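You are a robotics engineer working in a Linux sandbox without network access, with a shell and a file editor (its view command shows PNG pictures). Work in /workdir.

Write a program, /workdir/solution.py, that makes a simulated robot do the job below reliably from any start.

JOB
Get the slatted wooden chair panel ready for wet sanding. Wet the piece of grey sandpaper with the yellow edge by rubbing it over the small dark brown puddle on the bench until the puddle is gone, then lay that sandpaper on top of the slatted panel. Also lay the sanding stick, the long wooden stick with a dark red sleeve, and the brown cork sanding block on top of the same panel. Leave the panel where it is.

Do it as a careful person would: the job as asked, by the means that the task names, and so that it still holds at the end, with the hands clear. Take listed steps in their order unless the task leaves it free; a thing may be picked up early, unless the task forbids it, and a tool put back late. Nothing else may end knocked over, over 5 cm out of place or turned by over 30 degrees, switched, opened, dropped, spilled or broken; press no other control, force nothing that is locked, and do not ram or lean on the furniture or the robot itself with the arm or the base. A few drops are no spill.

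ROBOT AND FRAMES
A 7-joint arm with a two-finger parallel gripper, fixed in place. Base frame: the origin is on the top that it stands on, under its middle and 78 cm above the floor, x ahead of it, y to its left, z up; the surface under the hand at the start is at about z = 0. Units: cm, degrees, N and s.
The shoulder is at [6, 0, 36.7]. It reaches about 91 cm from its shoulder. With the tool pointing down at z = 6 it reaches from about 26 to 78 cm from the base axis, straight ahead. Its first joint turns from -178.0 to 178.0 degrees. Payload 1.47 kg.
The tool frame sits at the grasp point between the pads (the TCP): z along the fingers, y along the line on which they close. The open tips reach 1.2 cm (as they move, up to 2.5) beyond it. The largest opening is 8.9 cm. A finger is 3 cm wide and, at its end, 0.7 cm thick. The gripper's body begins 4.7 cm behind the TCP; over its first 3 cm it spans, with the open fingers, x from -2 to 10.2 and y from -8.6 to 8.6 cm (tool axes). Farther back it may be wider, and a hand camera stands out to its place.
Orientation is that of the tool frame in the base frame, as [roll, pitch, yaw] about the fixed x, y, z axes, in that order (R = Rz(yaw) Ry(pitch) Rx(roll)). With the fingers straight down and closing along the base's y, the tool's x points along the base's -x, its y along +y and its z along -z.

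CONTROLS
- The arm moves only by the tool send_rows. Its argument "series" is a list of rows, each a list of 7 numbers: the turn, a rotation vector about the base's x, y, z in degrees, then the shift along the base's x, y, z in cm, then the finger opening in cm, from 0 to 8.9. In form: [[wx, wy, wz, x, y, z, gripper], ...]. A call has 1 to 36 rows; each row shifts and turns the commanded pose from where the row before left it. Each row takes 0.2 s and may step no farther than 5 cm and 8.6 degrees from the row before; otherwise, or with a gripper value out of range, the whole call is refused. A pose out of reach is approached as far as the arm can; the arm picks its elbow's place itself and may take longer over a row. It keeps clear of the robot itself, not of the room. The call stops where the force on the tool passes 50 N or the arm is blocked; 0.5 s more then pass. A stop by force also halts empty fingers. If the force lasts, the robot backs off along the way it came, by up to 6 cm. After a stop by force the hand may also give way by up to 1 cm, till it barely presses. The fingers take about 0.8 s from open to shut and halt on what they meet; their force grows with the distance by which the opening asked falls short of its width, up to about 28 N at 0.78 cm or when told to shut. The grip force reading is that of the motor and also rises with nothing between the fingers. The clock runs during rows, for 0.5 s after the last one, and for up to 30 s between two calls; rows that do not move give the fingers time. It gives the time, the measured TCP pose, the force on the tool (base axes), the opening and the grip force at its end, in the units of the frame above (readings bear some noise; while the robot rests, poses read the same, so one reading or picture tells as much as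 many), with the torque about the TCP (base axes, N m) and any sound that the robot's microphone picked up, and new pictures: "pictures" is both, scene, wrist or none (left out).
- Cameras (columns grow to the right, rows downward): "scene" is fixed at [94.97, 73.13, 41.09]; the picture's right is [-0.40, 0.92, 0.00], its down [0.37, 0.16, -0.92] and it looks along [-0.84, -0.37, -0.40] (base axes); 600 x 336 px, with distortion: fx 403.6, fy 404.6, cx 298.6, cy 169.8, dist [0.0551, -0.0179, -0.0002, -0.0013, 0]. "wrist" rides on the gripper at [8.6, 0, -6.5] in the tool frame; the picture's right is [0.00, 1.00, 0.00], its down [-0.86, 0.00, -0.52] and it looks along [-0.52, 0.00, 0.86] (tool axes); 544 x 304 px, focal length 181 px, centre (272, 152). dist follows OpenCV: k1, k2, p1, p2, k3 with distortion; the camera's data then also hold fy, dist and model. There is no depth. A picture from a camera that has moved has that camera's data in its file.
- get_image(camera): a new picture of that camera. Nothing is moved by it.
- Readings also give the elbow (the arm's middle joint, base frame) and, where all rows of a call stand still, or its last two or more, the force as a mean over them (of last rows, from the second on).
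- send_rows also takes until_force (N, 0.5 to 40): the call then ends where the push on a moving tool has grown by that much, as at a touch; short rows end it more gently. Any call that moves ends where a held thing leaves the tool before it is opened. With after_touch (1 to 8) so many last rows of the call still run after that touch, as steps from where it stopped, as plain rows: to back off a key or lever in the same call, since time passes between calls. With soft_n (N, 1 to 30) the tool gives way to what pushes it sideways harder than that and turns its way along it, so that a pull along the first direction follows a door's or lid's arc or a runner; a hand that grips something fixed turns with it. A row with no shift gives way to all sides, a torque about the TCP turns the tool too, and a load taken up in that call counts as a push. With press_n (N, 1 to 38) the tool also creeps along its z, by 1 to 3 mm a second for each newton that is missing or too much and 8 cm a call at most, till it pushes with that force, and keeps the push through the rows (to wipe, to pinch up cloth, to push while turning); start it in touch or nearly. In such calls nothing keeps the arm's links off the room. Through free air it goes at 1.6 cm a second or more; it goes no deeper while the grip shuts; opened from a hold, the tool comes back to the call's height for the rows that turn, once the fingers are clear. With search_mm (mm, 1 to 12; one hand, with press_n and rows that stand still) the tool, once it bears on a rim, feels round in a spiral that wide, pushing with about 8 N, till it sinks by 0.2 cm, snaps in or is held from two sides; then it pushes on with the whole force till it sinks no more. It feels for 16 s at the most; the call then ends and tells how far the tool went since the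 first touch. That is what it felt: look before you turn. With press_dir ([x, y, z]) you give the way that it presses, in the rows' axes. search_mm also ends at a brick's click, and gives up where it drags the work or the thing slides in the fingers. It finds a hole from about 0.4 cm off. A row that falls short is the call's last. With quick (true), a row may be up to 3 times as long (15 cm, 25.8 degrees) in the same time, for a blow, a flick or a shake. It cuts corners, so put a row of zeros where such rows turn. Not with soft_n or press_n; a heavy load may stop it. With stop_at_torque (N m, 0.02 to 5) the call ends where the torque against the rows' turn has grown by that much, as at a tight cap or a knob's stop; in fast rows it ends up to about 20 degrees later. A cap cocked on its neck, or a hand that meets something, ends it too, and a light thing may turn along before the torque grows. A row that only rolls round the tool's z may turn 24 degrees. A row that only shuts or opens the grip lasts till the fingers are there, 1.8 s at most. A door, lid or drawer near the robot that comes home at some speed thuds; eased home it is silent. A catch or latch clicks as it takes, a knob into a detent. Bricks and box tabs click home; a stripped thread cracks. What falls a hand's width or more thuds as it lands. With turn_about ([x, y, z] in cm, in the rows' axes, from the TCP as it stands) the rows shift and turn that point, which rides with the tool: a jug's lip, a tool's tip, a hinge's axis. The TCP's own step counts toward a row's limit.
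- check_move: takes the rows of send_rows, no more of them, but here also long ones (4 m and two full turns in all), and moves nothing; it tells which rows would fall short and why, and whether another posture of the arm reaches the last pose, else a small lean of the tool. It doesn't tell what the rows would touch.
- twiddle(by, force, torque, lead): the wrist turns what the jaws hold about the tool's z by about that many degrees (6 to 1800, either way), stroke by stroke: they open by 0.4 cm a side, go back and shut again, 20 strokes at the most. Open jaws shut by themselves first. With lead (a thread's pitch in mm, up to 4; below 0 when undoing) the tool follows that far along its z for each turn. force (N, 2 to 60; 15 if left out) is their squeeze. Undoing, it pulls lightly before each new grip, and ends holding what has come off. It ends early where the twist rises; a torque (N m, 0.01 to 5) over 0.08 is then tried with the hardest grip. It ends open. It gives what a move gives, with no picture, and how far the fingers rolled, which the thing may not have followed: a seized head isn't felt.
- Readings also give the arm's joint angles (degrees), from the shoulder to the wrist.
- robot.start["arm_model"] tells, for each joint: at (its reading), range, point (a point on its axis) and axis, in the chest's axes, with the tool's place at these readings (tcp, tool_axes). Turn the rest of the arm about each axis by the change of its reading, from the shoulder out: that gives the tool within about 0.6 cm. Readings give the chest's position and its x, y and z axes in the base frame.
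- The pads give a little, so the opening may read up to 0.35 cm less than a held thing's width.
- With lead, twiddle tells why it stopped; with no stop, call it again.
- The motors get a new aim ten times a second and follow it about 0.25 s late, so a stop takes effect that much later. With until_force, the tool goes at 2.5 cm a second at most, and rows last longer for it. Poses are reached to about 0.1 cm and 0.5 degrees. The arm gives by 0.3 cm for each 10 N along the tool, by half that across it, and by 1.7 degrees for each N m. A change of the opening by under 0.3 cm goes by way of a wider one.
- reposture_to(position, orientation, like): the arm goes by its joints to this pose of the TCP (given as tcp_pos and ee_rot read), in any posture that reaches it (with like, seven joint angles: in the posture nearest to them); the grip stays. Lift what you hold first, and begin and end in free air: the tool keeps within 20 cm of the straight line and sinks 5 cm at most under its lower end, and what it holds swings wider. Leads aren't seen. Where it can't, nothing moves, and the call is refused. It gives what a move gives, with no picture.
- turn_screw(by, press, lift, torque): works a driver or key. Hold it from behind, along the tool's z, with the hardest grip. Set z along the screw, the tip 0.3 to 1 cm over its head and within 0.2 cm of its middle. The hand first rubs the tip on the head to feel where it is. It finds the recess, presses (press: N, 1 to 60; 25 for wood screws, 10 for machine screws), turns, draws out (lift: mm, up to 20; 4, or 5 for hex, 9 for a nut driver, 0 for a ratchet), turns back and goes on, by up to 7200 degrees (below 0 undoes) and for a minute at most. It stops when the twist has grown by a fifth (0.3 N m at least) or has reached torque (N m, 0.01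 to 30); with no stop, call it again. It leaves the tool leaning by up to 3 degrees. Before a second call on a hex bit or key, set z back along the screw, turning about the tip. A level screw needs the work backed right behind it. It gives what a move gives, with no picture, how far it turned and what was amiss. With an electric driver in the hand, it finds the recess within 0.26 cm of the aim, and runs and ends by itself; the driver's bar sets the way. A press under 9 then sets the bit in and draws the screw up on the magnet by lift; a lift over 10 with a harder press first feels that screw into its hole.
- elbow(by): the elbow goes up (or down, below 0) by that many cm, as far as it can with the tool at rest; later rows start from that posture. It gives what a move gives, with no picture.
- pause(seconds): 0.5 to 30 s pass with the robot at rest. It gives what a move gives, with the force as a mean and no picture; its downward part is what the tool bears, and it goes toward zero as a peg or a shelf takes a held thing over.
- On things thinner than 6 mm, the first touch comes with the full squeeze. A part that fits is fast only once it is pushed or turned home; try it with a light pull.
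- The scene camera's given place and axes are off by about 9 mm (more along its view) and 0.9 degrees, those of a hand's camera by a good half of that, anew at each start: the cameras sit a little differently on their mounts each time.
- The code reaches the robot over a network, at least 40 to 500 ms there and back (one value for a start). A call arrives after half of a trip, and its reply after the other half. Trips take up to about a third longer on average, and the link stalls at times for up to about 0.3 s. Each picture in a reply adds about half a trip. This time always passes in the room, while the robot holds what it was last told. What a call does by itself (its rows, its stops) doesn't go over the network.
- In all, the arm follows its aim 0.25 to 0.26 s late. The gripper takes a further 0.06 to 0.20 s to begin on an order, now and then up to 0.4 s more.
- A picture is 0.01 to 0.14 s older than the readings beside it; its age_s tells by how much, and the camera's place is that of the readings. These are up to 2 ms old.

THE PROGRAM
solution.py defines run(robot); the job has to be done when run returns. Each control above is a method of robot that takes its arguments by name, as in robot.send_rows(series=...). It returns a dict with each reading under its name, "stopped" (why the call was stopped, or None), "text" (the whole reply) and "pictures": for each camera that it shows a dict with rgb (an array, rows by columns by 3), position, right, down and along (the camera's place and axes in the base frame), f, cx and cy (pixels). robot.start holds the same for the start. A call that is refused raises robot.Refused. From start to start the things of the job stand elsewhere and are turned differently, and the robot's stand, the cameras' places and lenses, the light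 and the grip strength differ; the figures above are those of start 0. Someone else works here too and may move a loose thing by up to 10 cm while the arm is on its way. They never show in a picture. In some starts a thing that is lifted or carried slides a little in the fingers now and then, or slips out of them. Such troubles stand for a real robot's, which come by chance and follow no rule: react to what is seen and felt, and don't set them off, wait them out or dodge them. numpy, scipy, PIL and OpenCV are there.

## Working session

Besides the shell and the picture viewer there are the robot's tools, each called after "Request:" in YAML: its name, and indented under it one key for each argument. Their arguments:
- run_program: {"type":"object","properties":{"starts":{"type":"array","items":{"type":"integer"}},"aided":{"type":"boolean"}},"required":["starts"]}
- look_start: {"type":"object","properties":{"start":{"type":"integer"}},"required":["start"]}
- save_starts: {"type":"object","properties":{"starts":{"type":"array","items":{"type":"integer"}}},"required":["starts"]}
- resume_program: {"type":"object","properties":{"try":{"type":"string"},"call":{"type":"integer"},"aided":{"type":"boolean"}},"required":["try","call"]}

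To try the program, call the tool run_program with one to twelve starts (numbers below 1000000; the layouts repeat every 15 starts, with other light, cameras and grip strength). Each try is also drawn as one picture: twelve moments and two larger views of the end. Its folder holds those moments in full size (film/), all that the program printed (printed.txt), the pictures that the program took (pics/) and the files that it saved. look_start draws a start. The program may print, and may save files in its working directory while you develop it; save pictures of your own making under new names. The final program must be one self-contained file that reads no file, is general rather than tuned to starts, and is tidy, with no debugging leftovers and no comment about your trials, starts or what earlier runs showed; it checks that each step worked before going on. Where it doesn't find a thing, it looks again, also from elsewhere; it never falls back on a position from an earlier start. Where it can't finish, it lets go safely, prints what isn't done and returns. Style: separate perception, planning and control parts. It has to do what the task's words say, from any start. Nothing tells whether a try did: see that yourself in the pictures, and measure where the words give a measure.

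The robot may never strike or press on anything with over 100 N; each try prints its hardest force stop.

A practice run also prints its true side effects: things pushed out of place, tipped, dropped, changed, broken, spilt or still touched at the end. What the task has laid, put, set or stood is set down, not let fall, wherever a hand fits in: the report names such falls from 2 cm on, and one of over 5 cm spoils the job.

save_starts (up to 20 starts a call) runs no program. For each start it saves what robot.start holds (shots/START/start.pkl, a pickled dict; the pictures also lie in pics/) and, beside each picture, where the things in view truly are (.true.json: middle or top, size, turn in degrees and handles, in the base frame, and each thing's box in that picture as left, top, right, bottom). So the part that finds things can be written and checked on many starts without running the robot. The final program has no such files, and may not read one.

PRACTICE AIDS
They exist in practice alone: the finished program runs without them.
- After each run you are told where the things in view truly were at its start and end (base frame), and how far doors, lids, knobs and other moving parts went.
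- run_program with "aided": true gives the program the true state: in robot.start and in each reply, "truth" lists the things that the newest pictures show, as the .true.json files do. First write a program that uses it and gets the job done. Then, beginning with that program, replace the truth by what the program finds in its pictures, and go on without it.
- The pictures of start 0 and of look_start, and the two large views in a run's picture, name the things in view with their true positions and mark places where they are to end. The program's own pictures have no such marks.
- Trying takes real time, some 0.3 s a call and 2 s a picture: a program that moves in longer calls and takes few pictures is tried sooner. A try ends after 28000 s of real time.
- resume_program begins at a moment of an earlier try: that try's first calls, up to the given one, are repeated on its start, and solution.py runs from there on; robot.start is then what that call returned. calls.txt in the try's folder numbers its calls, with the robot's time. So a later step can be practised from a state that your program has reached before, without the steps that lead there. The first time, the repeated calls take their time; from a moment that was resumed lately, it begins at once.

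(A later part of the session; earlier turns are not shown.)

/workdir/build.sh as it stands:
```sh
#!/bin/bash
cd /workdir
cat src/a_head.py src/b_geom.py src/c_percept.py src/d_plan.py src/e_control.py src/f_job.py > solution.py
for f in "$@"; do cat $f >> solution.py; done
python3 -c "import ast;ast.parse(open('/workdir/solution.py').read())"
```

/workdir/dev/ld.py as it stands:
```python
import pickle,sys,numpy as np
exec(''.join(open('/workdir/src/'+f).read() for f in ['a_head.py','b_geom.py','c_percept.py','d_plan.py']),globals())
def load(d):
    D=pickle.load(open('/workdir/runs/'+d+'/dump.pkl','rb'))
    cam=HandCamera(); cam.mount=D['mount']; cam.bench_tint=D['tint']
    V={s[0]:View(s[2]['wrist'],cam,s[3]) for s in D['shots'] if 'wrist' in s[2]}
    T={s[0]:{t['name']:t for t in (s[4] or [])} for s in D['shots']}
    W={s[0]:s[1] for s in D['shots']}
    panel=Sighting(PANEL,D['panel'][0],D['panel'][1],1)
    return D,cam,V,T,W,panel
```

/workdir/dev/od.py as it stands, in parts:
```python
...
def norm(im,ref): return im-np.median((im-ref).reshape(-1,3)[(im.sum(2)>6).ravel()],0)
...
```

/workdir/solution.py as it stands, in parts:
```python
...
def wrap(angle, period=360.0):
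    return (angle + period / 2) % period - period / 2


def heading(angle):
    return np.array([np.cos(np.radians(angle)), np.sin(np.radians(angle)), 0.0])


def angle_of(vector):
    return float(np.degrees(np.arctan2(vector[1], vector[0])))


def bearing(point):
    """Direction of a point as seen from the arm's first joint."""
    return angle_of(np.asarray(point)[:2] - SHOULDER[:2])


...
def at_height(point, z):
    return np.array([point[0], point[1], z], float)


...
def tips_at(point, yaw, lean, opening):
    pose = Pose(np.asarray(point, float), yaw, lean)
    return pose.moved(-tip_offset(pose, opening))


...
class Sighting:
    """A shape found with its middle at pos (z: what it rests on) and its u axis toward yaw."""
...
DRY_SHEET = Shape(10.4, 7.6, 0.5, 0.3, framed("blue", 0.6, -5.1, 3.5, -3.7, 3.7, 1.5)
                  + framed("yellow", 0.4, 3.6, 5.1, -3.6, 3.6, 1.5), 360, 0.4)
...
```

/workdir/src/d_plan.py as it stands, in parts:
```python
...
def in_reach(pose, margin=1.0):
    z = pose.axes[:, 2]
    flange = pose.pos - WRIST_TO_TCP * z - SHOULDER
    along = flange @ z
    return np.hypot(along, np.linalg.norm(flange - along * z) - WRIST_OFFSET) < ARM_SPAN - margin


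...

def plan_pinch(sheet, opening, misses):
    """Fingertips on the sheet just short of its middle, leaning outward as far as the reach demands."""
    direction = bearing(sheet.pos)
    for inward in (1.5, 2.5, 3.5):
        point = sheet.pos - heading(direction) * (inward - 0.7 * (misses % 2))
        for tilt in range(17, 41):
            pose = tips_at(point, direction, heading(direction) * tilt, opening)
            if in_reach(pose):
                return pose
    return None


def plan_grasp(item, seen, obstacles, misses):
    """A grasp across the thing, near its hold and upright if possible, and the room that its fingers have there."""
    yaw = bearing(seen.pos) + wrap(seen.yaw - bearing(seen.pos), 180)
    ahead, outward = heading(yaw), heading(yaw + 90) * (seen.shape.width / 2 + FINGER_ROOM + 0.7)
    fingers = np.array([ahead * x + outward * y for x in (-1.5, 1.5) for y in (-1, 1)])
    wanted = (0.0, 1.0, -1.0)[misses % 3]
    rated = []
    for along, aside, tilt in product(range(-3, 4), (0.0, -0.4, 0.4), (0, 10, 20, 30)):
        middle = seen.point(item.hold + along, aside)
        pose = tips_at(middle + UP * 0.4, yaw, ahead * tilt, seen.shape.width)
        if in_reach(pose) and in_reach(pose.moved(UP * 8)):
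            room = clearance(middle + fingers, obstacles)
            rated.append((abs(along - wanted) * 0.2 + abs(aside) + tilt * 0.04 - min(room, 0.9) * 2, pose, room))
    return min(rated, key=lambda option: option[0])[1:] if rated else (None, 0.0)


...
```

View /workdir/tmp/a.png

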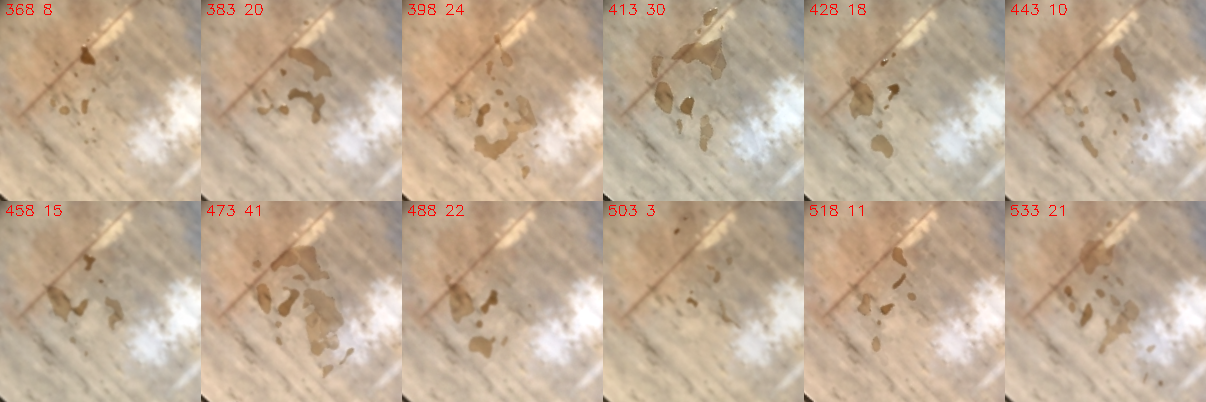

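```bash
cd /workdir && ls runs/043_start2003 runs/044_start383; cat runs/044_start383/printed.txt; cat shots/8/pics/*scene.true.json 2>/dev/null | head -c 3000; ls shots | head -30
```

```text
runs/043_start2003:
calls.txt
film
film.png
pics
printed.txt
solution.py

runs/044_start383:
calls.txt
dump.pkl
film
film.png
log.txt
par.json
pics
printed.txt
solution.py
Not done: lay the sanding stick on the panel; lay the sanding block on the panel
left0.043
{"time_s": 0.0, "things": [{"name": "grey sandpaper", "centre": [62.0, 28.0, 0.2], "corners": [[56.4, 25.5, 1.1], [62.8, 21.5, 0.0], [68.2, 30.9, 0.4], [61.2, 34.1, 0.2]], "top_z": 1.1, "own_corners": [[68.2, 30.9, 0.4], [61.2, 34.1, 0.2], [56.4, 25.5, 1.1], [62.8, 21.5, 0.0]], "lies_open": 1.0, "box": [155, 240, 211, 278]}, {"name": "slatted chair panel", "centre": [21.7, 43.0, 1.4], "size": [62.2, 34.5, 2.7], "yaw": 47.0, "tilt": 0, "foot_top_z": [0.0, 2.7], "box": [318, 175, 609, 309]}, {"name": "sanding stick", "centre": [48.5, 28.5, 1.4], "size": [36.6, 2.8, 2.7], "yaw": 51.0, "tilt": 0, "foot_top_z": [0.0, 2.7], "box": [243, 199, 267, 292]}, {"name": "sanding block", "centre": [24.5, 8.0, 1.5], "size": [11.0, 6.2, 3.0], "yaw": -94.0, "tilt": 0, "foot_top_z": [0.0, 3.0], "box": [260, 174, 307, 198]}, {"name": "crumpled sandpaper scrap", "centre": [58.3, -0.4, 0.4], "corners": [[56.6, -0.9, 0.0], [59.1, -1.8, 0.1], [59.9, 0.0, 0.1], [57.7, 1.1, 0.0]], "top_z": 0.9, "own_corners": [[59.9, 0.0, 0.1], [57.7, 1.1, 0.0], [56.6, -0.9, 0.0], [59.1, -1.8, 0.1]], "lies_open": 1.0, "box": [124, 207, 138, 215]}, {"name": "crumpled paper scrap", "centre": [63.6, 0.9, 0.6], "corners": [[61.4, -2.0, 0.0], [66.0, -2.4, 0.1], [65.8, 3.4, 0.3], [61.9, 4.2, 0.4]], "top_z": 1.2, "own_corners": [[65.8, 3.4, 0.3], [61.9, 4.2, 0.4], [61.4,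 -2.0, 0.0], [66.0, -2.4, 0.1]], "lies_open": 1.0, "box": [88, 211, 123, 225]}]}0
1
10
11
12
13
14
15
16
17
18
19
2
3
4
5
6
7
8
9
```

```bash
cd /workdir && ls -la dev | head -80; ls runs | cut -d_ -f1 | uniq -c | tr '\n' ' '
```

```text
total 272
drwxr-xr-x  2 agent agent 4096 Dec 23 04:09 .
drwxr-xr-x 13 agent agent 4096 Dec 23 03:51 ..
-rw-r--r--  1 agent agent 2776 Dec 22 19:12 base.py
-rw-r--r--  1 agent agent  280 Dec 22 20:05 data.py
-rw-r--r--  1 agent agent  517 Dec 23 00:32 dropsheet.py
-rw-r--r--  1 agent agent  717 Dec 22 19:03 e1.py
-rw-r--r--  1 agent agent 1236 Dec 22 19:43 e10.py
-rw-r--r--  1 agent agent 1036 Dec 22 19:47 e11.py
-rw-r--r--  1 agent agent  984 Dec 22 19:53 e12.py
-rw-r--r--  1 agent agent 2572 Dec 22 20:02 e13.py
-rw-r--r--  1 agent agent 1253 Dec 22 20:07 e14.py
-rw-r--r--  1 agent agent 1354 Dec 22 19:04 e2.py
-rw-r--r--  1 agent agent 1326 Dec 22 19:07 e3.py
-rw-r--r--  1 agent agent  780 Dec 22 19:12 e4.py
-rw-r--r--  1 agent agent  990 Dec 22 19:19 e5.py
-rw-r--r--  1 agent agent  888 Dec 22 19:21 e6.py
-rw-r--r--  1 agent agent 1259 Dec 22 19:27 e7.py
-rw-r--r--  1 agent agent 1397 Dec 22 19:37 e8.py
-rw-r--r--  1 agent agent 1269 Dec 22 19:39 e9.py
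-rw-r--r--  1 agent agent 3832 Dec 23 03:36 faults.py
-rw-r--r--  1 agent agent 1038 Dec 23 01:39 flat.py
-rw-r--r--  1 agent agent 3538 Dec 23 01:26 hook.py
-rw-r--r--  1 agent agent  564 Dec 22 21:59 ld.py
-rw-r--r--  1 agent agent  624 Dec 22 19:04 mont.py
-rw-r--r--  1 agent agent 1352 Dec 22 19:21 od.py
-rw-r--r--  1 agent agent 1207 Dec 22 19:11 ortho.py
-rw-r--r--  1 agent agent  732 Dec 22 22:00 res.py
-rw-r--r--  1 agent agent  599 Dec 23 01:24 res2.py
-rw-r--r--  1 agent agent  669 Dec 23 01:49 res3.py
-rw-r--r--  1 agent agent 2474 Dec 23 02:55 res4.py
-rw-r--r--  1 agent agent 1608 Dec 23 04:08 res5.py
-rw-r--r--  1 agent agent  587 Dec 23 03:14 scr.py
-rw-r--r--  1 agent agent 1068 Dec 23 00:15 t1.py
-rw-r--r--  1 agent agent 1101 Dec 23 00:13 t2.py
-rw-r--r--  1 agent agent  661 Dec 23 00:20 t3.py
-rw-r--r--  1 agent agent  936 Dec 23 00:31 t4.py
-rw-r--r--  1 agent agent  841 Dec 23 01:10 t5.py
-rw-r--r--  1 agent agent  895 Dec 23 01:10 t6.py
-rw-r--r--  1 agent agent  367 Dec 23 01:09 t7.py
-rw-r--r--  1 agent agent  513 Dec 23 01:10 t8.py
-rw-r--r--  1 agent agent 1390 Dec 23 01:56 tab.py
-rw-r--r--  1 agent agent  689 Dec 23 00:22 truthsheet.py
-rw-r--r--  1 agent agent 1254 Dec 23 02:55 w1.py
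-rw-r--r--  1 agent agent  969 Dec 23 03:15 w2.py
-rw-r--r--  1 agent agent  664 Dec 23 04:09 w3.py
-rw-r--r--  1 agent agent  485 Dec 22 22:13 x1.py
-rw-r--r--  1 agent agent  319 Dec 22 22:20 x2.py
-rw-r--r--  1 agent agent  596 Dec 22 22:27 x3.py
-rw-r--r--  1 agent agent  165 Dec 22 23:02 x4.py
-rw-r--r--  1 agent agent 2092 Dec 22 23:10 xa.py
-rw-r--r--  1 agent agent 1108 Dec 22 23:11 xb.py
-rw-r--r--  1 agent agent  907 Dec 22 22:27 xh.py
-rw-r--r--  1 agent agent 2502 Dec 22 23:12 y1.py
-rw-r--r--  1 agent agent 1280 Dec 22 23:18 y2.py
-rw-r--r--  1 agent agent  650 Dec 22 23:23 y3.py
-rw-r--r--  1 agent agent  583 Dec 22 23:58 y4.py
-rw-r--r--  1 agent agent 2332 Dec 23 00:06 ya.py
-rw-r--r--  1 agent agent 2333 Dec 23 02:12 yb.py
-rw-r--r--  1 agent agent 2627 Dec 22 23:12 yh.py
-rw-r--r--  1 agent agent 2331 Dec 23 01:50 z1.py
-rw-r--r--  1 agent agent  365 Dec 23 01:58 z2.py
-rw-r--r--  1 agent agent  334 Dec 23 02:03 z3.py
-rw-r--r--  1 agent agent  783 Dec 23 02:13 z4.py
-rw-r--r--  1 agent agent  753 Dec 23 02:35 z5.py
-rw-r--r--  1 agent agent  820 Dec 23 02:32 zf.py
-rw-r--r--  1 agent agent 1031 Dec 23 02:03 zh.py
-rw-r--r--  1 agent agent 1442 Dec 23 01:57 zt.py
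-rw-r--r--  1 agent agent  857 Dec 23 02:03 zt2.py
      1 002       1 003       1 004       1 005       1 006       1 007       1 008       1 009       1 010       1 011       1 012       1 013      12 014       6 015       4 016       1 017       1 018       1 019       1 020      12 021       8 022       4 023       9 024       4 025       4 026      12 027      12 028      12 029       8 030       2 031       6 032      12 033      12 034      12 035      12 036      12 037      12 038      12 039      12 040      12 041       9 042      12 043      12 044 
```

```bash
cd /workdir && for r in $(ls runs | cut -d_ -f1 | uniq); do f=$(ls runs/${r}_*/par.json 2>/dev/null | head -1); [ -n "$f" ] && echo "$r $(cat $f | cut -c1-300)"; done; ALL=1 python3 dev/res5.py '043_*'
```

```text
033 {"rub": "loose", "u": -1.2, "soak": 3, "step": 0.06, "z": 0.5, "op": 1.6, "v0": 5}
034 {"rub": "tight", "u": 0, "soak": 15, "step": 0.06, "z": 0.5, "op": 1.0, "v0": 7.5}
035 {"size": 2.5, "rz": 0.35, "soak": 0, "step": 0.2, "z": 0.7, "rstep": 0.8, "v0": 3}
036 {"size": 1.8, "rz": 0.1, "soak": 3, "step": 0.12, "z": 0.5, "rstep": 0.5, "v0": 5}
038 {"rstep": 0.5, "size": 3.3, "rz": 0.1, "soak": 7, "step": 0.2, "z": 0.5, "ustep": 0.15, "op": 1.0, "reps": 1, "v0": 6}
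039 {"rstep": 0.25, "size": 2.5, "rz": 0.35, "soak": 3, "step": 0.08, "z": 0.25, "ustep": 0.35, "op": 2.0, "reps": 2, "v0": 4}
040 {"v": "A"}
041 {"v": "B"}
044 {"rel": 33}
043_start2000 passes 2 [1.041, 0.016] calls 89
043_start2001 passes 2 [0.757, 0.027] calls 101
043_start2002 passes 2 [0.546, 0.02] calls 90
043_start2003 passes 4 [0.098, 0.097, 0.052, 0.04] calls 119
043_start2004 passes 3 [0.744, 0.049, 0.053] calls 104
043_start2005 passes 2 [0.847, 0.012] calls 90
043_start2006 passes 2 [0.467, 0.02] calls 90
043_start2007 passes 2 [0.624, 0.019] calls 90
043_start2008 passes 2 [0.671, 0.024] calls 89
043_start2009 passes 3 [0.812, 0.001, 0.007] calls 90
043_start2010 passes 2 [0.649, 0.032] calls 90
043_start2011 passes 2 [0.449, 0.015] calls 102
```

```bash
cd /workdir && for f in xa xb ya yb z1 z2 z3 z4 z5 w1 w2; do echo "=== $f"; cat dev/$f.py; done | cut -c1-220
```

```text
=== xa
exec(open('/workdir/dev/ld.py').read())
import glob,os
def lin(x): 
    x=x/255.; return np.where(x<0.04045,x/12.92,((np.abs(x)+.055)/1.055)**2.4)
D,cam,Vs,T,W,panel=load('016_start0')
SITE=np.array([51.9,52.0,0.]); R=float(os.environ.get('R',11)); C=R/157; pts=grid(SITE,R,C,0)
def rect(v):
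    return np.log(lin(v.sample(v.picture['rgb'],pts))+1e-3), v.weight(pts)>0
def bare():
    # the untouched bench; under the puddle and the sheet, from later views
    L,M=rect(View(D['bare'],cam,8.9)); w=L[...,0]-L[...,2]
    bad=ndimage.binary_dilation(w>1.3,iterations=5)|((pts[...,1]>57.3)&(pts[...,0]<55)&(pts[...,0]>44))
    w8=np.clip(w*100+100,0,255).astype(np.uint8)
    return cv2.inpaint(w8,bad.astype(np.uint8),8,cv2.INPAINT_TELEA)/100.-1, L
B,L0=bare()
def measure(v):
    L,M=rect(v); M&=np.linalg.norm(pts-SITE,axis=-1)<R-.5
    d=L[...,0]-L[...,2]-B; d-=np.median(d[M]); d=cv2.GaussianBlur(d,(0,0),1.0)
    k=L0[...,1]-L[...,1]; k-=np.median(k[M])
    m=ndimage.binary_opening((d>0.25)&M&(L[...,1]>-4.5),iterations=2)
    return L,M,m,m.sum()*C*C,(np.maximum(d-0.3,0)*m).sum()*C*C,(d*d*m).sum()*C*C
_,_,_,a0,o0,q0=measure(View(D['bare'],cam,8.9))
ims=[]
for d in sys.argv[1:]:
    for tag,p,w in pickle.load(open(glob.glob('/workdir/runs/%s_*'%d)[0]+'/shots.pkl','rb')):
        v=View(p,cam,w,with_sheet=w<2)
        L,M,m,a,o,q=measure(v)
        print(d,tag,'area %.1f (of %.1f) offset %.1f%% sqrt %.1f%%'%(a,a0,100*o/o0,100*q/q0))
        im=v.sample(v.picture['rgb'],pts)[...,::-1].clip(0,255).astype(np.uint8).copy()
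        im[m^ndimage.binary_erosion(m)]=(255,0,0); im[M^ndimage.binary_erosion(M)]=(0,160,0)
        im=im[::-1].copy(); cv2.putText(im,'%s %s %.0f%%'%(d,tag,100*o/o0),(4,14),0,0.5,(0,0,255),1); dd=cv2.GaussianBlur(L0[...,0]-L[...,0],(0,0),2); dd-=np.median(dd[M]); g=np.clip(200-dd*500,0,255).astype(np.uint8)[::
        ims.append(np.vstack([im,g]) if os.environ.get('G') else im)
n=min(5,len(ims))
while len(ims)%n: ims.append(ims[0]*0)
cv2.imwrite('/workdir/tmp/a.png',np.vstack([np.hstack(ims[i:i+n]) for i in range(0,len(ims),n)]))
=== xb
exec(open('/workdir/dev/ld.py').read())
import glob,os
def lin(x): 
    x=x/255.; return np.where(x<0.04045,x/12.92,((np.abs(x)+.055)/1.055)**2.4)
D,cam,Vs,T,W,panel=load('016_start0')
SITE=np.array([51.9,52.0,0.]); R=float(os.environ.get('R',11)); C=R/157; pts=grid(SITE,R,C,0)
def rect(v):
    return np.log(lin(v.sample(v.picture['rgb'],pts))+1e-3), v.weight(pts)>0
def bare():
    # the untouched bench; under the puddle and the sheet, from later views
    L,M=rect(View(D['bare'],cam,8.9)); w=L[...,0]-L[...,2]
    bad=ndimage.binary_dilation(w>1.3,iterations=5)|((pts[...,1]>57.3)&(pts[...,0]<55)&(pts[...,0]>44))
    w8=np.clip(w*100+100,0,255).astype(np.uint8)
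    return cv2.inpaint(w8,bad.astype(np.uint8),8,cv2.INPAINT_TELEA)/100.-1, L
B,L0=bare()
def measure(v):
    L,M=rect(v); M&=np.linalg.norm(pts-SITE,axis=-1)<R-.5
    d=L[...,0]-L[...,2]-B; d-=np.median(d[M]); d=cv2.GaussianBlur(d,(0,0),1.0)
    k=L0[...,1]-L[...,1]; k-=np.median(k[M])
    m=ndimage.binary_opening((d>0.25)&M&(L[...,1]>-4.5),iterations=2)
    return L,M,m,m.sum()*C*C,(np.maximum(d-0.3,0)*m).sum()*C*C,(d*d*m).sum()*C*C
=== ya
exec(open('/workdir/dev/ld.py').read())
import glob,os,re
def lin(x): 
    x=x/255.; return np.where(x<0.04045,x/12.92,((np.abs(x)+.055)/1.055)**2.4)
cam=HandCamera(); SITE=np.array([51.9,52.0,0.]); C=0.1; YAW=bearing(SITE)
uu,vv=np.meshgrid(np.arange(11,-9,-C),np.arange(12,-12,-C),indexing='ij')
pts=SITE+heading(YAW)*uu[...,None]+heading(YAW+90)*vv[...,None]
cells=[]
for d in sorted(glob.glob('/workdir/runs/%s_*'%sys.argv[1]),key=lambda d:int(re.findall(r'start(\d+)',d)[0])):
    if not os.path.exists(d+'/shots.pkl'): continue
    S=pickle.load(open(d+'/shots.pkl','rb')); name=open(d+'/variant.txt').read().split()[0]
    Vw=[View(p,cam,w) for t,p,w in S]; L=[np.log(lin(v.sample(v.picture['rgb'],pts))+1e-3).astype(np.float32) for v in Vw]
    w0=L[0][...,0]-L[0][...,2]; pud=(w0-np.median(w0)>1.1)&(np.hypot(uu,vv)<5); full=np.percentile((w0-np.median(w0))[pud],60)
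    paper=(pts[...,1]>56.8)&(pts[...,0]<56)&(pts[...,0]>42)
    bad=ndimage.binary_dilation(pud,iterations=4)|paper
    B=cv2.inpaint(np.clip(w0*100+100,0,255).astype(np.uint8),bad.astype(np.uint8),8,cv2.INPAINT_TELEA)/100.-1
    line=name; g0=L[0][...,1]; G0=cv2.inpaint(np.clip(g0*50+250,0,255).astype(np.uint8),bad.astype(np.uint8),8,cv2.INPAINT_TELEA)/50.
    for (t,p,w),v,l in list(zip(S,Vw,L))[1:]:
        M=(v.weight(pts)>0)&(l[...,1]>np.median(l[...,1])-1.6)&(pts[...,0]>39)
        dd=l[...,0]-l[...,2]-B; dd-=np.median(dd[M]); dd=cv2.GaussianBlur(dd,(0,0),0.7)*2.4/full
        dk=G0-l[...,1]; dk-=np.median(dk[M]); m=ndimage.binary_opening((dd>0.28)&(dk>0.27)&M&(uu>-5.5),iterations=1); lab,n=ndimage.label(m); P=[]
        for j in range(1,n+1):
            top=np.percentile(dd[lab==j],75)
            if top>0.38: P.append((dd[lab==j].sum()*C*C/top*1.08,top))
        pc=[100*sum(a*max(q-c,0) for a,q in P)/(pud.sum()*C*C*(2.4-c)) for c in (0,.3,.45)]
        line+=' | %s w%.2f A%.0f %.0f/%.0f/%.0f'%(t,w,sum(a for a,q in P),*pc)
        im=v.sample(v.picture['rgb'],pts)[...,::-1]; im=(im*170/np.median(im[...,1])).clip(0,255).astype(np.uint8).copy()
        cv2.putText(im,'%s %s %.0f'%(name,t,pc[1]),(4,14),0,0.5,(0,0,255),1); cells.append(im)
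    print(line)
n=int(os.environ.get("N",7))
while len(cells)%n: cells.append(cells[0]*0)
cv2.imwrite('/workdir/tmp/a.png',np.vstack([np.hstack(cells[i:i+n]) for i in range(0,len(cells),n)]))
=== yb
exec(open('/workdir/dev/ld.py').read())
import glob,os,re
def lin(x): 
    x=x/255.; return np.where(x<0.04045,x/12.92,((np.abs(x)+.055)/1.055)**2.4)
cam=HandCamera(); SITE=np.array([51.9,52.0,0.]); C=0.1; YAW=bearing(SITE)
uu,vv=np.meshgrid(np.arange(7,-6,-C),np.arange(7.5,-7.5,-C),indexing='ij')
pts=SITE+heading(YAW)*uu[...,None]+heading(YAW+90)*vv[...,None]
cells=[]
for d in sorted(glob.glob('/workdir/runs/%s_*'%sys.argv[1]),key=lambda d:int(re.findall(r'start(\d+)',d)[0])):
    if not os.path.exists(d+'/shots.pkl'): continue
    S=pickle.load(open(d+'/shots.pkl','rb')); name=open(d+'/variant.txt').read().split()[0]
    Vw=[View(p,cam,w) for t,p,w in S]; L=[np.log(lin(v.sample(v.picture['rgb'],pts))+1e-3).astype(np.float32) for v in Vw]
    w0=L[0][...,0]-L[0][...,2]; pud=(w0-np.median(w0)>1.1)&(np.hypot(uu,vv)<5); full=np.percentile((w0-np.median(w0))[pud],60)
    paper=(pts[...,1]>56.8)&(pts[...,0]<56)&(pts[...,0]>42)
    bad=ndimage.binary_dilation(pud,iterations=4)|paper
    B=cv2.inpaint(np.clip(w0*100+100,0,255).astype(np.uint8),bad.astype(np.uint8),8,cv2.INPAINT_TELEA)/100.-1
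    line=name; g0=L[0][...,1]; G0=cv2.inpaint(np.clip(g0*50+250,0,255).astype(np.uint8),bad.astype(np.uint8),8,cv2.INPAINT_TELEA)/50.
    for (t,p,w),v,l in list(zip(S,Vw,L))[1:]:
        M=(v.weight(pts)>0)&(l[...,1]>np.median(l[...,1])-1.6)&(pts[...,0]>39)
        dd=l[...,0]-l[...,2]-B; dd-=np.median(dd[M]); dd=cv2.GaussianBlur(dd,(0,0),0.7)*2.4/full
        dk=G0-l[...,1]; dk-=np.median(dk[M]); m=ndimage.binary_opening((dd>0.28)&(dk>0.27)&M&(uu>-5.5),iterations=1); lab,n=ndimage.label(m); P=[]
        for j in range(1,n+1):
            top=np.percentile(dd[lab==j],75)
            if top>0.38: P.append((dd[lab==j].sum()*C*C/top*1.08,top))
        pc=[100*sum(a*max(q-c,0) for a,q in P)/(pud.sum()*C*C*(2.4-c)) for c in (0,.3,.45)]
        line+=' | %s w%.2f A%.0f %.0f/%.0f/%.0f'%(t,w,sum(a for a,q in P),*pc)
        im=v.sample(v.picture['rgb'],pts)[...,::-1]; im=(im*170/np.median(im[...,1])).clip(0,255).astype(np.uint8).copy()
        cv2.putText(im,'%s %s %.0f'%(name,t,pc[1]),(4,14),0,0.5,(0,0,255),1); cells.append(im)
    print(line)
n=int(os.environ.get("N",7))
while len(cells)%n: cells.append(cells[0]*0)
cv2.imwrite('/workdir/tmp/a.png',np.vstack([np.hstack(cells[i:i+n]) for i in range(0,len(cells),n)]))
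=== z1

S=np.array([6.8,9.85]); DIR=-S/np.linalg.norm(S)
def start(x,opening=0.0):
    a=x.arm; a.reposture(x.at(-20,0,22,31)); a.opening=0.0; x.look('bare')
def drag(x,pts,F,step,opening=0.0):
    a=x.arm; a.opening=opening; x.go((*pts[0],3),step=3.5); a.move(a.aim.moved(-UP*1.5),step=1); a.touch_down(2.5,1.5)
    a.follow([a.aim.moved(U*(u-pts[0][0])+V*(v-pts[0][1])) for u,v in pts[1:]],step=step,press_n=F,press_dir=DOWN)
def lookc(x,tag):
    o=x.arm.opening; x.look(tag)
def std(x):
    x.pinch(); x.rub([(0,0)]+lanes([0,-1.5,1.5],2.5),2); x.loose([(0,0),(0,5)],wait=3); x.go((0,-10,0.35),step=0.12); x.regrip('std')
def A(x):
    start(x); drag(x,[(0,4),(0,-6)],2,0.8); x.look('smear1'); drag(x,[(-4,0),(3,0),(3,-2),(-5,-2)],2,0.8); x.look('smear2'); drag(x,lanes([-3,-1,1,3],6),2,1.5); x.look('smear3'); x.wait(30); x.shot('30s')
def B(x):
    start(x); drag(x,[S+DIR*3,DIR*3],3,3.0); x.look('on'); x.wait(5); x.shot('5s'); x.wait(10); x.shot('15s'); x.wait(30); x.shot('45s'); drag(x,[DIR*3,DIR*15],3,2.0); x.look('off')
def C(x):
    std(x); a=x.arm; x.down(0,-10,0.1); a.grip([0]*3+list(np.arange(0.5,5.6,0.5))+[5.5]*2,press_n=5,press_dir=DOWN)
    a.move(a.aim.moved(V*20),step=0.3,press_n=2,press_dir=DOWN); x.look('flat1')
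    drag(x,[(1,10),(1,-11)],2,0.3,5.5); x.look('flat2')
def D(x):
    start(x); drag(x,[S+DIR*3.5,DIR*16],3,0.15); x.look('trail'); drag(x,[DIR*9,-DIR*15],3,0.15); x.look('back')
def E(x):
    start(x); drag(x,[S+DIR*3.5,DIR*16],3,0.6); x.look('trail.6'); drag(x,[DIR*9,-DIR*15],3,0.6); x.look('back'); drag(x,[-DIR*8,DIR*16],3,0.6); x.look('again')
def F(x):
    std(x); a=x.arm
    for side in (1,-1):
        def at(v,z): return Pose(SITE+U*0.5+V*v+UP*z,YAW,V*35*side+U*3).moved(-Pose(SITE,YAW,V*35*side+U*3).axes[:,2]*2.43)
        a.move(at(5*side,3),step=3); a.move(at(5*side,0.9),step=0.6); a.move(at(-8*side,0.9),step=0.15); x.look('wing')
def G(x):
    start(x); P=np.array([-DIR[1],DIR[0]])
    drag(x,[S,S*0]+[np.array(p) for p in spiral(0.5,4,4)]+[DIR*13],3,0.6); x.look('centre'); drag(x,[DIR*13,-DIR*13],3,0.3); x.look('back')
def H(x):
    start(x); drag(x,[S+DIR*3.5,DIR*4],3,0.6); x.wait(10); P=np.array([-DIR[1],DIR[0]]); a=x.arm
    for d in (P*2,-P*4,P*2+DIR*12): a.move(a.aim.moved(U*d[0]+V*d[1]),step=0.2,press_n=3,press_dir=DOWN)
    x.look('soak')
VARIANTS=[A,B,C,D,E,F,G,H]
=== z2

def dips(x,v,zs,wait=0):
    x.pinch(); x.look('dry')
    for z in zs:
        x.go((0,v,4),step=4); x.go((0,v,z),(0,v,4),step=4) if not wait else (x.go((0,v,z),step=4),x.wait(wait))
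        x.look('z%.1f'%z)
def A(x): dips(x,3.0,[2.2,2.0,1.8,1.6,1.4,1.2,1.0,0.8,0.6,0.4,0.2,0.2,0.2])
def B(x): dips(x,0,[1.0,0.8,0.6,0.4,0.2,0.1,0.1,0.1,0,0,0,0,0])
VARIANTS=[A,B]
=== z3
def A(x): x.pinch(); x.look('dry'); blot(x,20)
def B(x): x.pinch(); x.look('dry'); blot(x,13,0.1,3,True)
def C(x): std(x); blot(x,6,-0.1,3)
def D(x): std(x); blot(x,6,0.1,4,True)
def E(x): x.pinch(); x.rub([(0,0),(0,2),(0,-2),(0,0)],2); x.look('rub'); blot(x,13,0,1)
def F(x): std(x); blot(x,6,0.5,3,False,3.5)
VARIANTS=[A,B,C,D,E,F]
=== z4

import json
G=[1,1,-1,1,1,1,-1,-1,-1,1,-1]
PB=[G[-k:]+G[:-k] for k in range(11)]+[[-1]*11]
PB=PB+[[-a for a in r] for r in PB]
LEV=dict(rub=('tight','loose'),u=(0,-1.2),soak=(3,15),step=(0.12,0.06),z=(0.3,0.5),op=(1.0,1.6),v0=(5,7.5))
def make(row):
    P={k:L[s>0] for (k,L),s in zip(LEV.items(),row)}
    def f(x):
        json.dump(P,open('par.json','w')); u=P['u']; x.pinch(); a=x.arm
        pts=[(u,0)]+lanes([u,u-1.5,u+1.5],2.5,(u,0))
        if P['rub']=='tight': x.rub(pts,2); a.grip([P['op']]*2)
        else: x.down(u,0,0.15); a.grip([P['op']]*2); x.go(*[(p,q,0.2) for p,q in pts],step=0.8)
        x.go((u,0,P['z'])); x.wait(P['soak']); x.go((u,P['v0'],P['z'])); x.go((u,-10,P['z']),step=P['step']); x.regrip('r',0.15-P['z'])
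    return f
VARIANTS=[make(r) for r in PB]
=== z5

import json
G=[1,1,-1,1,1,1,-1,-1,-1,1,-1]
PB=[G[-k:]+G[:-k] for k in range(11)]+[[-1]*11]
PB=PB+[[-a for a in r] for r in PB]
LEV=dict(size=(1.8,2.5),rz=(0.1,0.35),soak=(0,3),step=(0.12,0.2),z=(0.5,0.7),rstep=(0.5,0.8),v0=(3,5))
def make(row):
    P={k:L[s>0] for (k,L),s in zip(LEV.items(),row)}
    def f(x):
        json.dump(P,open('par.json','w')); u=0; x.pinch(); a=x.arm; S=P['size']
        pts=[(u,0)]+lanes([u,u-0.6*S,u+0.6*S],S,(u,0))
        x.down(u,0,0.15); a.grip([1.0]*2); x.go(*[(p,q,P['rz']) for p,q in pts],step=P['rstep'])
        x.go((u,0,P['z']))
        if P['soak']: x.wait(P['soak'])
        x.go((u,P['v0'],P['z'])); x.go((u,-10,P['z']),step=P['step']); x.regrip('r',0.15-P['z'])
    return f
VARIANTS=[make(r) for r in PB]
=== w1

import json, os, re
G_=[1,1,-1,1,1,1,-1,-1,-1,1,-1]
PB=[G_[-k:]+G_[:-k] for k in range(11)]+[[-1]*11]
PB=PB+[[-a for a in r] for r in PB]
LEV=dict(rstep=(0.25,0.5),size=(2.5,3.3),rz=(0.1,0.35),soak=(3,7),step=(0.08,0.2),z=(0.25,0.5),ustep=(0.15,0.35),op=(1.0,2.0),reps=(1,2),v0=(4,6))
class _Enough(Exception): pass
def _rub(self,pinch,centre,side):
    k=int(re.findall(r'start(\d+)',os.getcwd())[0])//15
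    P={n:L[s>0] for (n,L),s in zip(LEV.items(),PB[k%24])}; json.dump(P,open('par.json','w'))
    arm=self.arm
    self.lower_sheet(pinch, centre, max(arm.tips[2], 3.0))
    arm.grip([0.0] * 5, press_n=2, press_dir=DOWN)
    floor=arm.aim; low, high = floor.moved(UP * P['rz']), floor.moved(UP * P['z'])
    arm.grip([P['op']] * 2)
    arm.follow([low]+rub_strokes(low, P['size'])*P['reps'] + [high], step=P['rstep'])
    arm.pause(P['soak'])
    arm.move(high.moved(-side * P['v0']), step=P['ustep'])
    arm.follow([high.moved(side * 10), floor.moved(side * 10 + UP * 0.05)], step=P['step'])
    self.confirm_hold(SANDPAPER)
    arm.move(arm.aim.moved(UP*4+side*6)); arm.touch_down(5,2); arm.grip([4]*3); arm.move(arm.aim.moved(UP*5),step=1)
    raise _Enough
Job.rub=_rub
_run0=run
def run(robot):
    try: _run0(robot)
    except _Enough: pass
=== w2

import json, os, re
def _rub(self,pinch,centre,side):
    k=int(re.findall(r'start(\d+)',os.getcwd())[0])//15
    P=dict(v='AB'[k%2]); json.dump(P,open('par.json','w'))
    arm=self.arm
    self.lower_sheet(pinch, centre, max(arm.tips[2], 3.0))
    self.bench.sheet_wet=True
    press=dict(press_n=2, press_dir=DOWN)
    if P['v']=='A':
        arm.follow([arm.aim.moved(side*d) for d in (2.5,-2.5,0)],step=0.8,**press)
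        floor=arm.aim; high=floor.moved(UP*0.25)
        arm.grip([1.0] * 2)
        arm.follow(rub_strokes(high, 2.5), step=0.55)
    else:
        arm.grip([1.0] * 2)
        arm.follow(rub_strokes(arm.aim, 2.5), step=0.55,**press)
        floor=arm.aim; high=floor.moved(UP*0.25); arm.move(high)
    arm.pause(3)
    arm.move(high.moved(-side * run_up(centre, side, self.bench.obstacles(SANDPAPER))), step=0.35)
    arm.follow([high.moved(side * 10), floor.moved(side * 10 + UP * 0.05)], step=0.15)
    self.confirm_hold(SANDPAPER)
Job.rub=_rub
```

View /workdir/tmp/a.png

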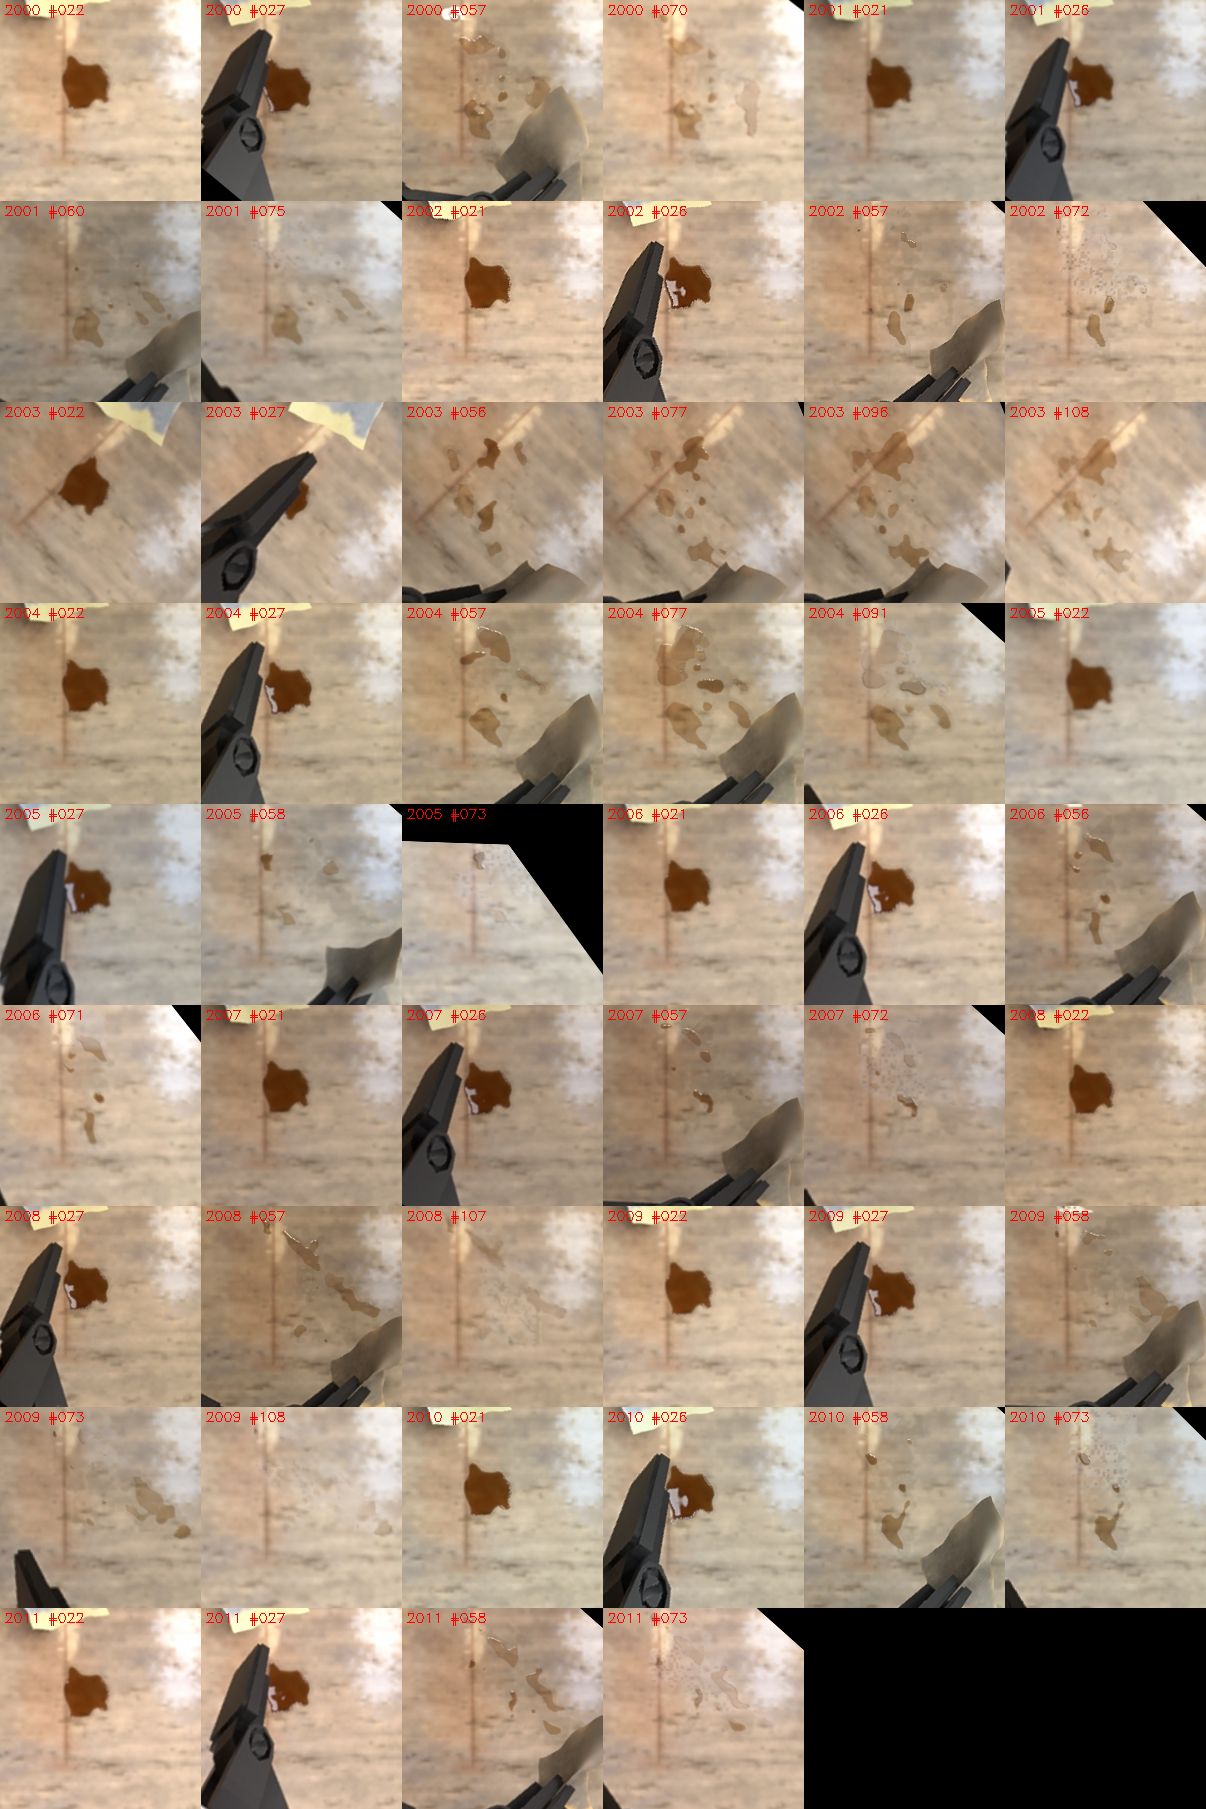

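```bash
cd /workdir && grep -h plan_pinch runs/044_start{368,383,398,413,443,503}/log.txt; grep -h plan_pinch runs/04[01]_*/log.txt | sort | uniq -c | sort -rn | head -8; for s in 2001 2011 2004; do echo == $s; cat runs/043_start$s/printed.txt; cut -c1-170 runs/043_start$s/calls.txt | sed -n '56,104p' | awk '{print}' | cut -c1-120 | head -3; done
```

```text
   # plan_pinch pose[61.3 27.7  2.7] y26 l17
   # plan_pinch pose[61.1 27.9  2.7] y7 l17
   # plan_pinch pose[61.1 28.1  2.7] y-11 l17
   # plan_pinch pose[61.3 28.4  2.7] y-29 l17
   # plan_pinch pose[61.1 27.9  2.7] y9 l17
   # plan_pinch pose[61.1 27.9  2.7] y7 l17
      5    # plan_pinch pose[48.6 62.9  2.7] y56 l17
      3    # plan_pinch pose[53.4 62.8  2.7] y53 l23
      3    # plan_pinch pose[53.4 62.7  2.7] y53 l22
      2    # plan_pinch pose[58.  62.3  2.8] y50 l33
      2    # plan_pinch pose[53.3 62.7  2.7] y53 l22
      2    # plan_pinch pose[48.4 62.9  2.7] y56 l17
      1    # plan_pinch pose[61.2 27.7  2.7] y27 l17
      1    # plan_pinch pose[61.1 27.7  2.7] y27 l17
== 2001
Done.
56 166.7 s send_rows
57 168.4 s send_rows
58 170.9 s send_rows
== 2011
Done.
56 172.6 s send_rows
57 174.4 s send_rows
58 175.8 s send_rows
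== 2004
Done.
56 194.4 s send_rows
57 199.7 s send_rows
58 201.6 s send_rows
```

```bash
cd /workdir && cat > dev/picsheet.py <<'E'
import sys,glob,cv2,numpy as np
rows=[]
for a in sys.argv[1:]:
    d,first=a.split(':'); F=[f for f in sorted(glob.glob('/workdir/runs/%s/pics/*_wrist.png'%d)) if int(f[-13:-10])>=int(first)]
    for f in F:
        im=cv2.resize(cv2.imread(f),(272,152),interpolation=cv2.INTER_AREA); cv2.putText(im,d[-4:]+' '+f[-13:-10],(4,14),0,0.45,(0,0,255),1); rows.append(im)
    while len(rows)%6: rows.append(rows[0]*0)
cv2.imwrite('/workdir/tmp/a.png',np.vstack([np.hstack(rows[i:i+6]) for i in range(0,len(rows),6)]))
E
python3 dev/picsheet.py 043_start2001:70 043_start2011:70
```

```text
(no output)
```

View /workdir/tmp/a.png

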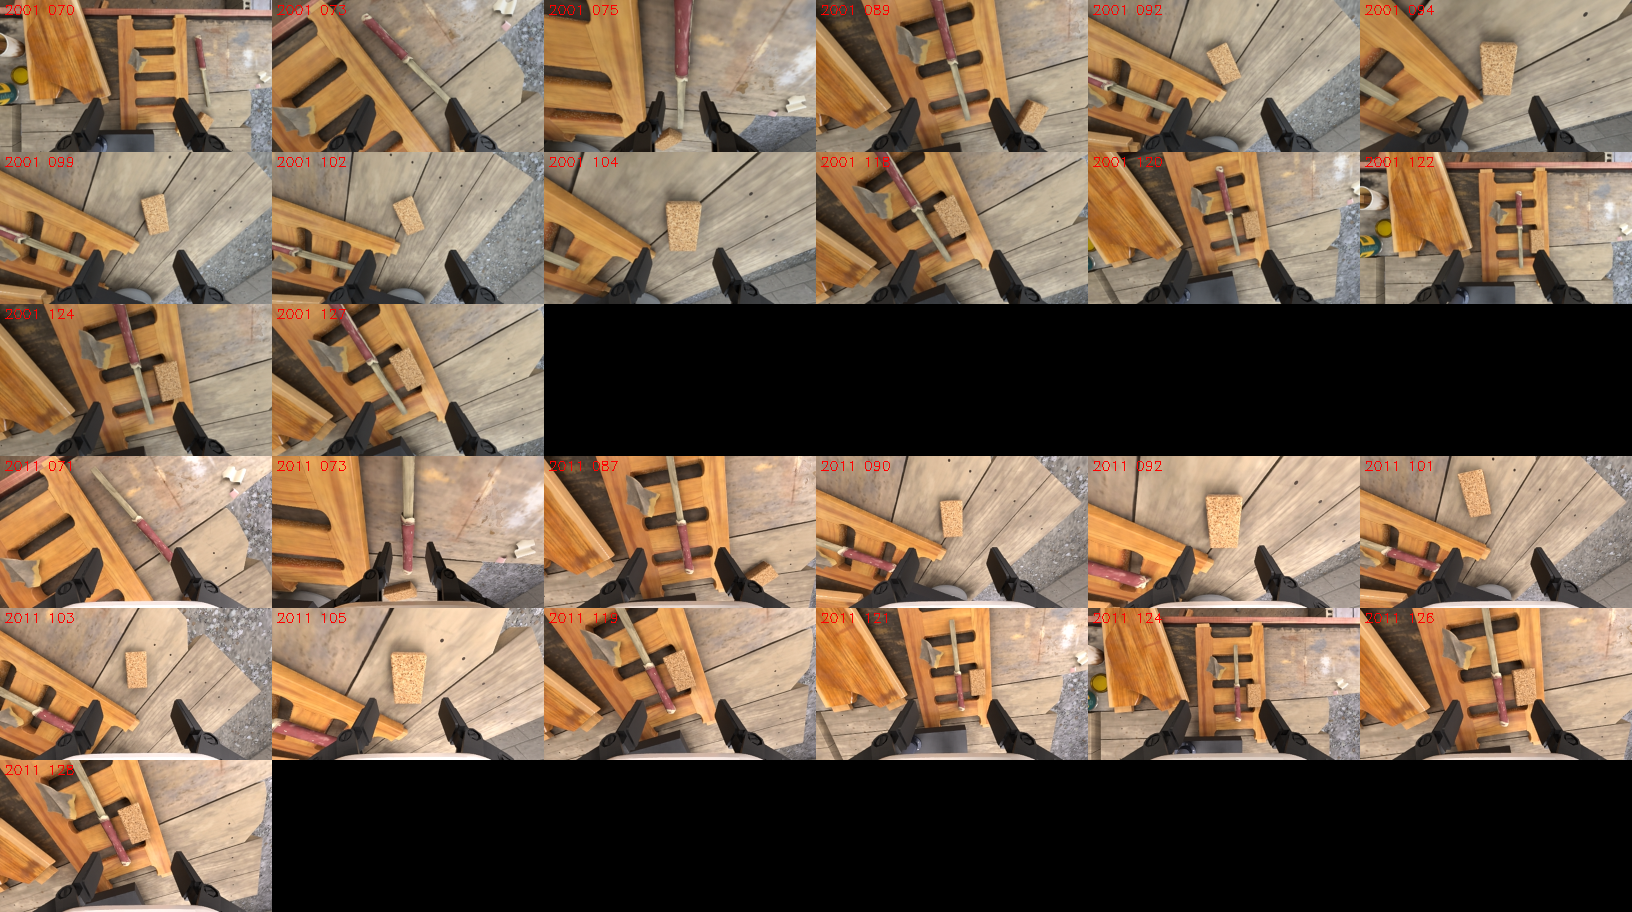

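```bash
cd /workdir && rm -rf src_v5 && cp -r src src_v5 && python3 - <<'E'
p='src/d_plan.py'; s=open(p).read()
old=s[s.index('def plan_pinch'):s.index('def plan_grasp')]
new='''def turn_to_diagonal(sheet, yaw):
    """The turn from yaw, a modest one, toward fingers that close along a diagonal of the flat sheet."""
    off_axis = angle_of((sheet.shape.width, sheet.shape.length))
    turn = min((wrap(sheet.yaw + sign * off_axis - yaw, 180) for sign in (1, -1)), key=abs)
    return float(np.clip(turn, -25, 25))


def plan_pinch(sheet, opening, misses):
    """Fingertips on the sheet just short of its middle, leaning outward as far as the reach demands.

    A fold across the diagonal leaves two long corners that trail on the bench and take up the most.
    """
    outward = bearing(sheet.pos)
    directions = [outward + turn_to_diagonal(sheet, outward), outward] if sheet.shape is DRY_SHEET else [outward]
    for inward, tilt, direction in product((1.5, 2.5, 3.5), range(17, 41), directions):
        point = sheet.pos - heading(direction) * (inward - 0.7 * (misses % 2))
        pose = tips_at(point, direction, heading(direction) * tilt, opening)
        if in_reach(pose):
            return pose
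    return None


'''
open(p,'w').write(s.replace(old,new))
E
./build.sh && python3 - <<'E'
exec(open('/workdir/solution.py').read())
import json,glob
for k in range(15):
    J=json.load(open(glob.glob('/workdir/shots/%d/pics/*scene.true.json'%k)[0]))
    t=[x for x in J['things'] if x['name']=='grey sandpaper'][0]
    c=np.array(t['own_corners']); e=[c[1]-c[0],c[2]-c[1]]; e=max(e,key=np.linalg.norm)
    s=Sighting(DRY_SHEET,at_height(t['centre'],0),angle_of(e),1)
    p=plan_pinch(s,4.5,0); print(k,t['centre'],round(s.yaw),round(bearing(s.pos)),round(p.yaw),round(np.linalg.norm(p.lean)))
E
awk 'length>120' solution.py | wc -l
```

```text
0 [49.0, 63.6, 0.2] -74 56 52 17
1 [49.0, 63.6, 0.2] -74 56 52 17
2 [54.0, 63.6, 0.2] -74 53 52 23
3 [54.0, 63.6, 0.2] -74 53 52 23
4 [59.0, 63.6, 0.2] -74 50 52 33
5 [59.0, 63.6, 0.2] -74 50 52 33
6 [54.0, 63.6, 0.2] -74 53 52 23
7 [49.0, 63.6, 0.2] -74 56 52 17
8 [62.0, 28.0, 0.2] -119 27 7 17
9 [54.0, 63.6, 0.2] -74 53 52 23
10 [49.0, 63.6, 0.2] -74 56 52 17
11 [49.0, 63.6, 0.2] -74 56 52 17
12 [54.0, 63.6, 0.2] -74 53 52 23
13 [54.0, 63.6, 0.2] -74 53 52 23
14 [54.0, 63.6, 0.2] -74 53 52 23
0
```

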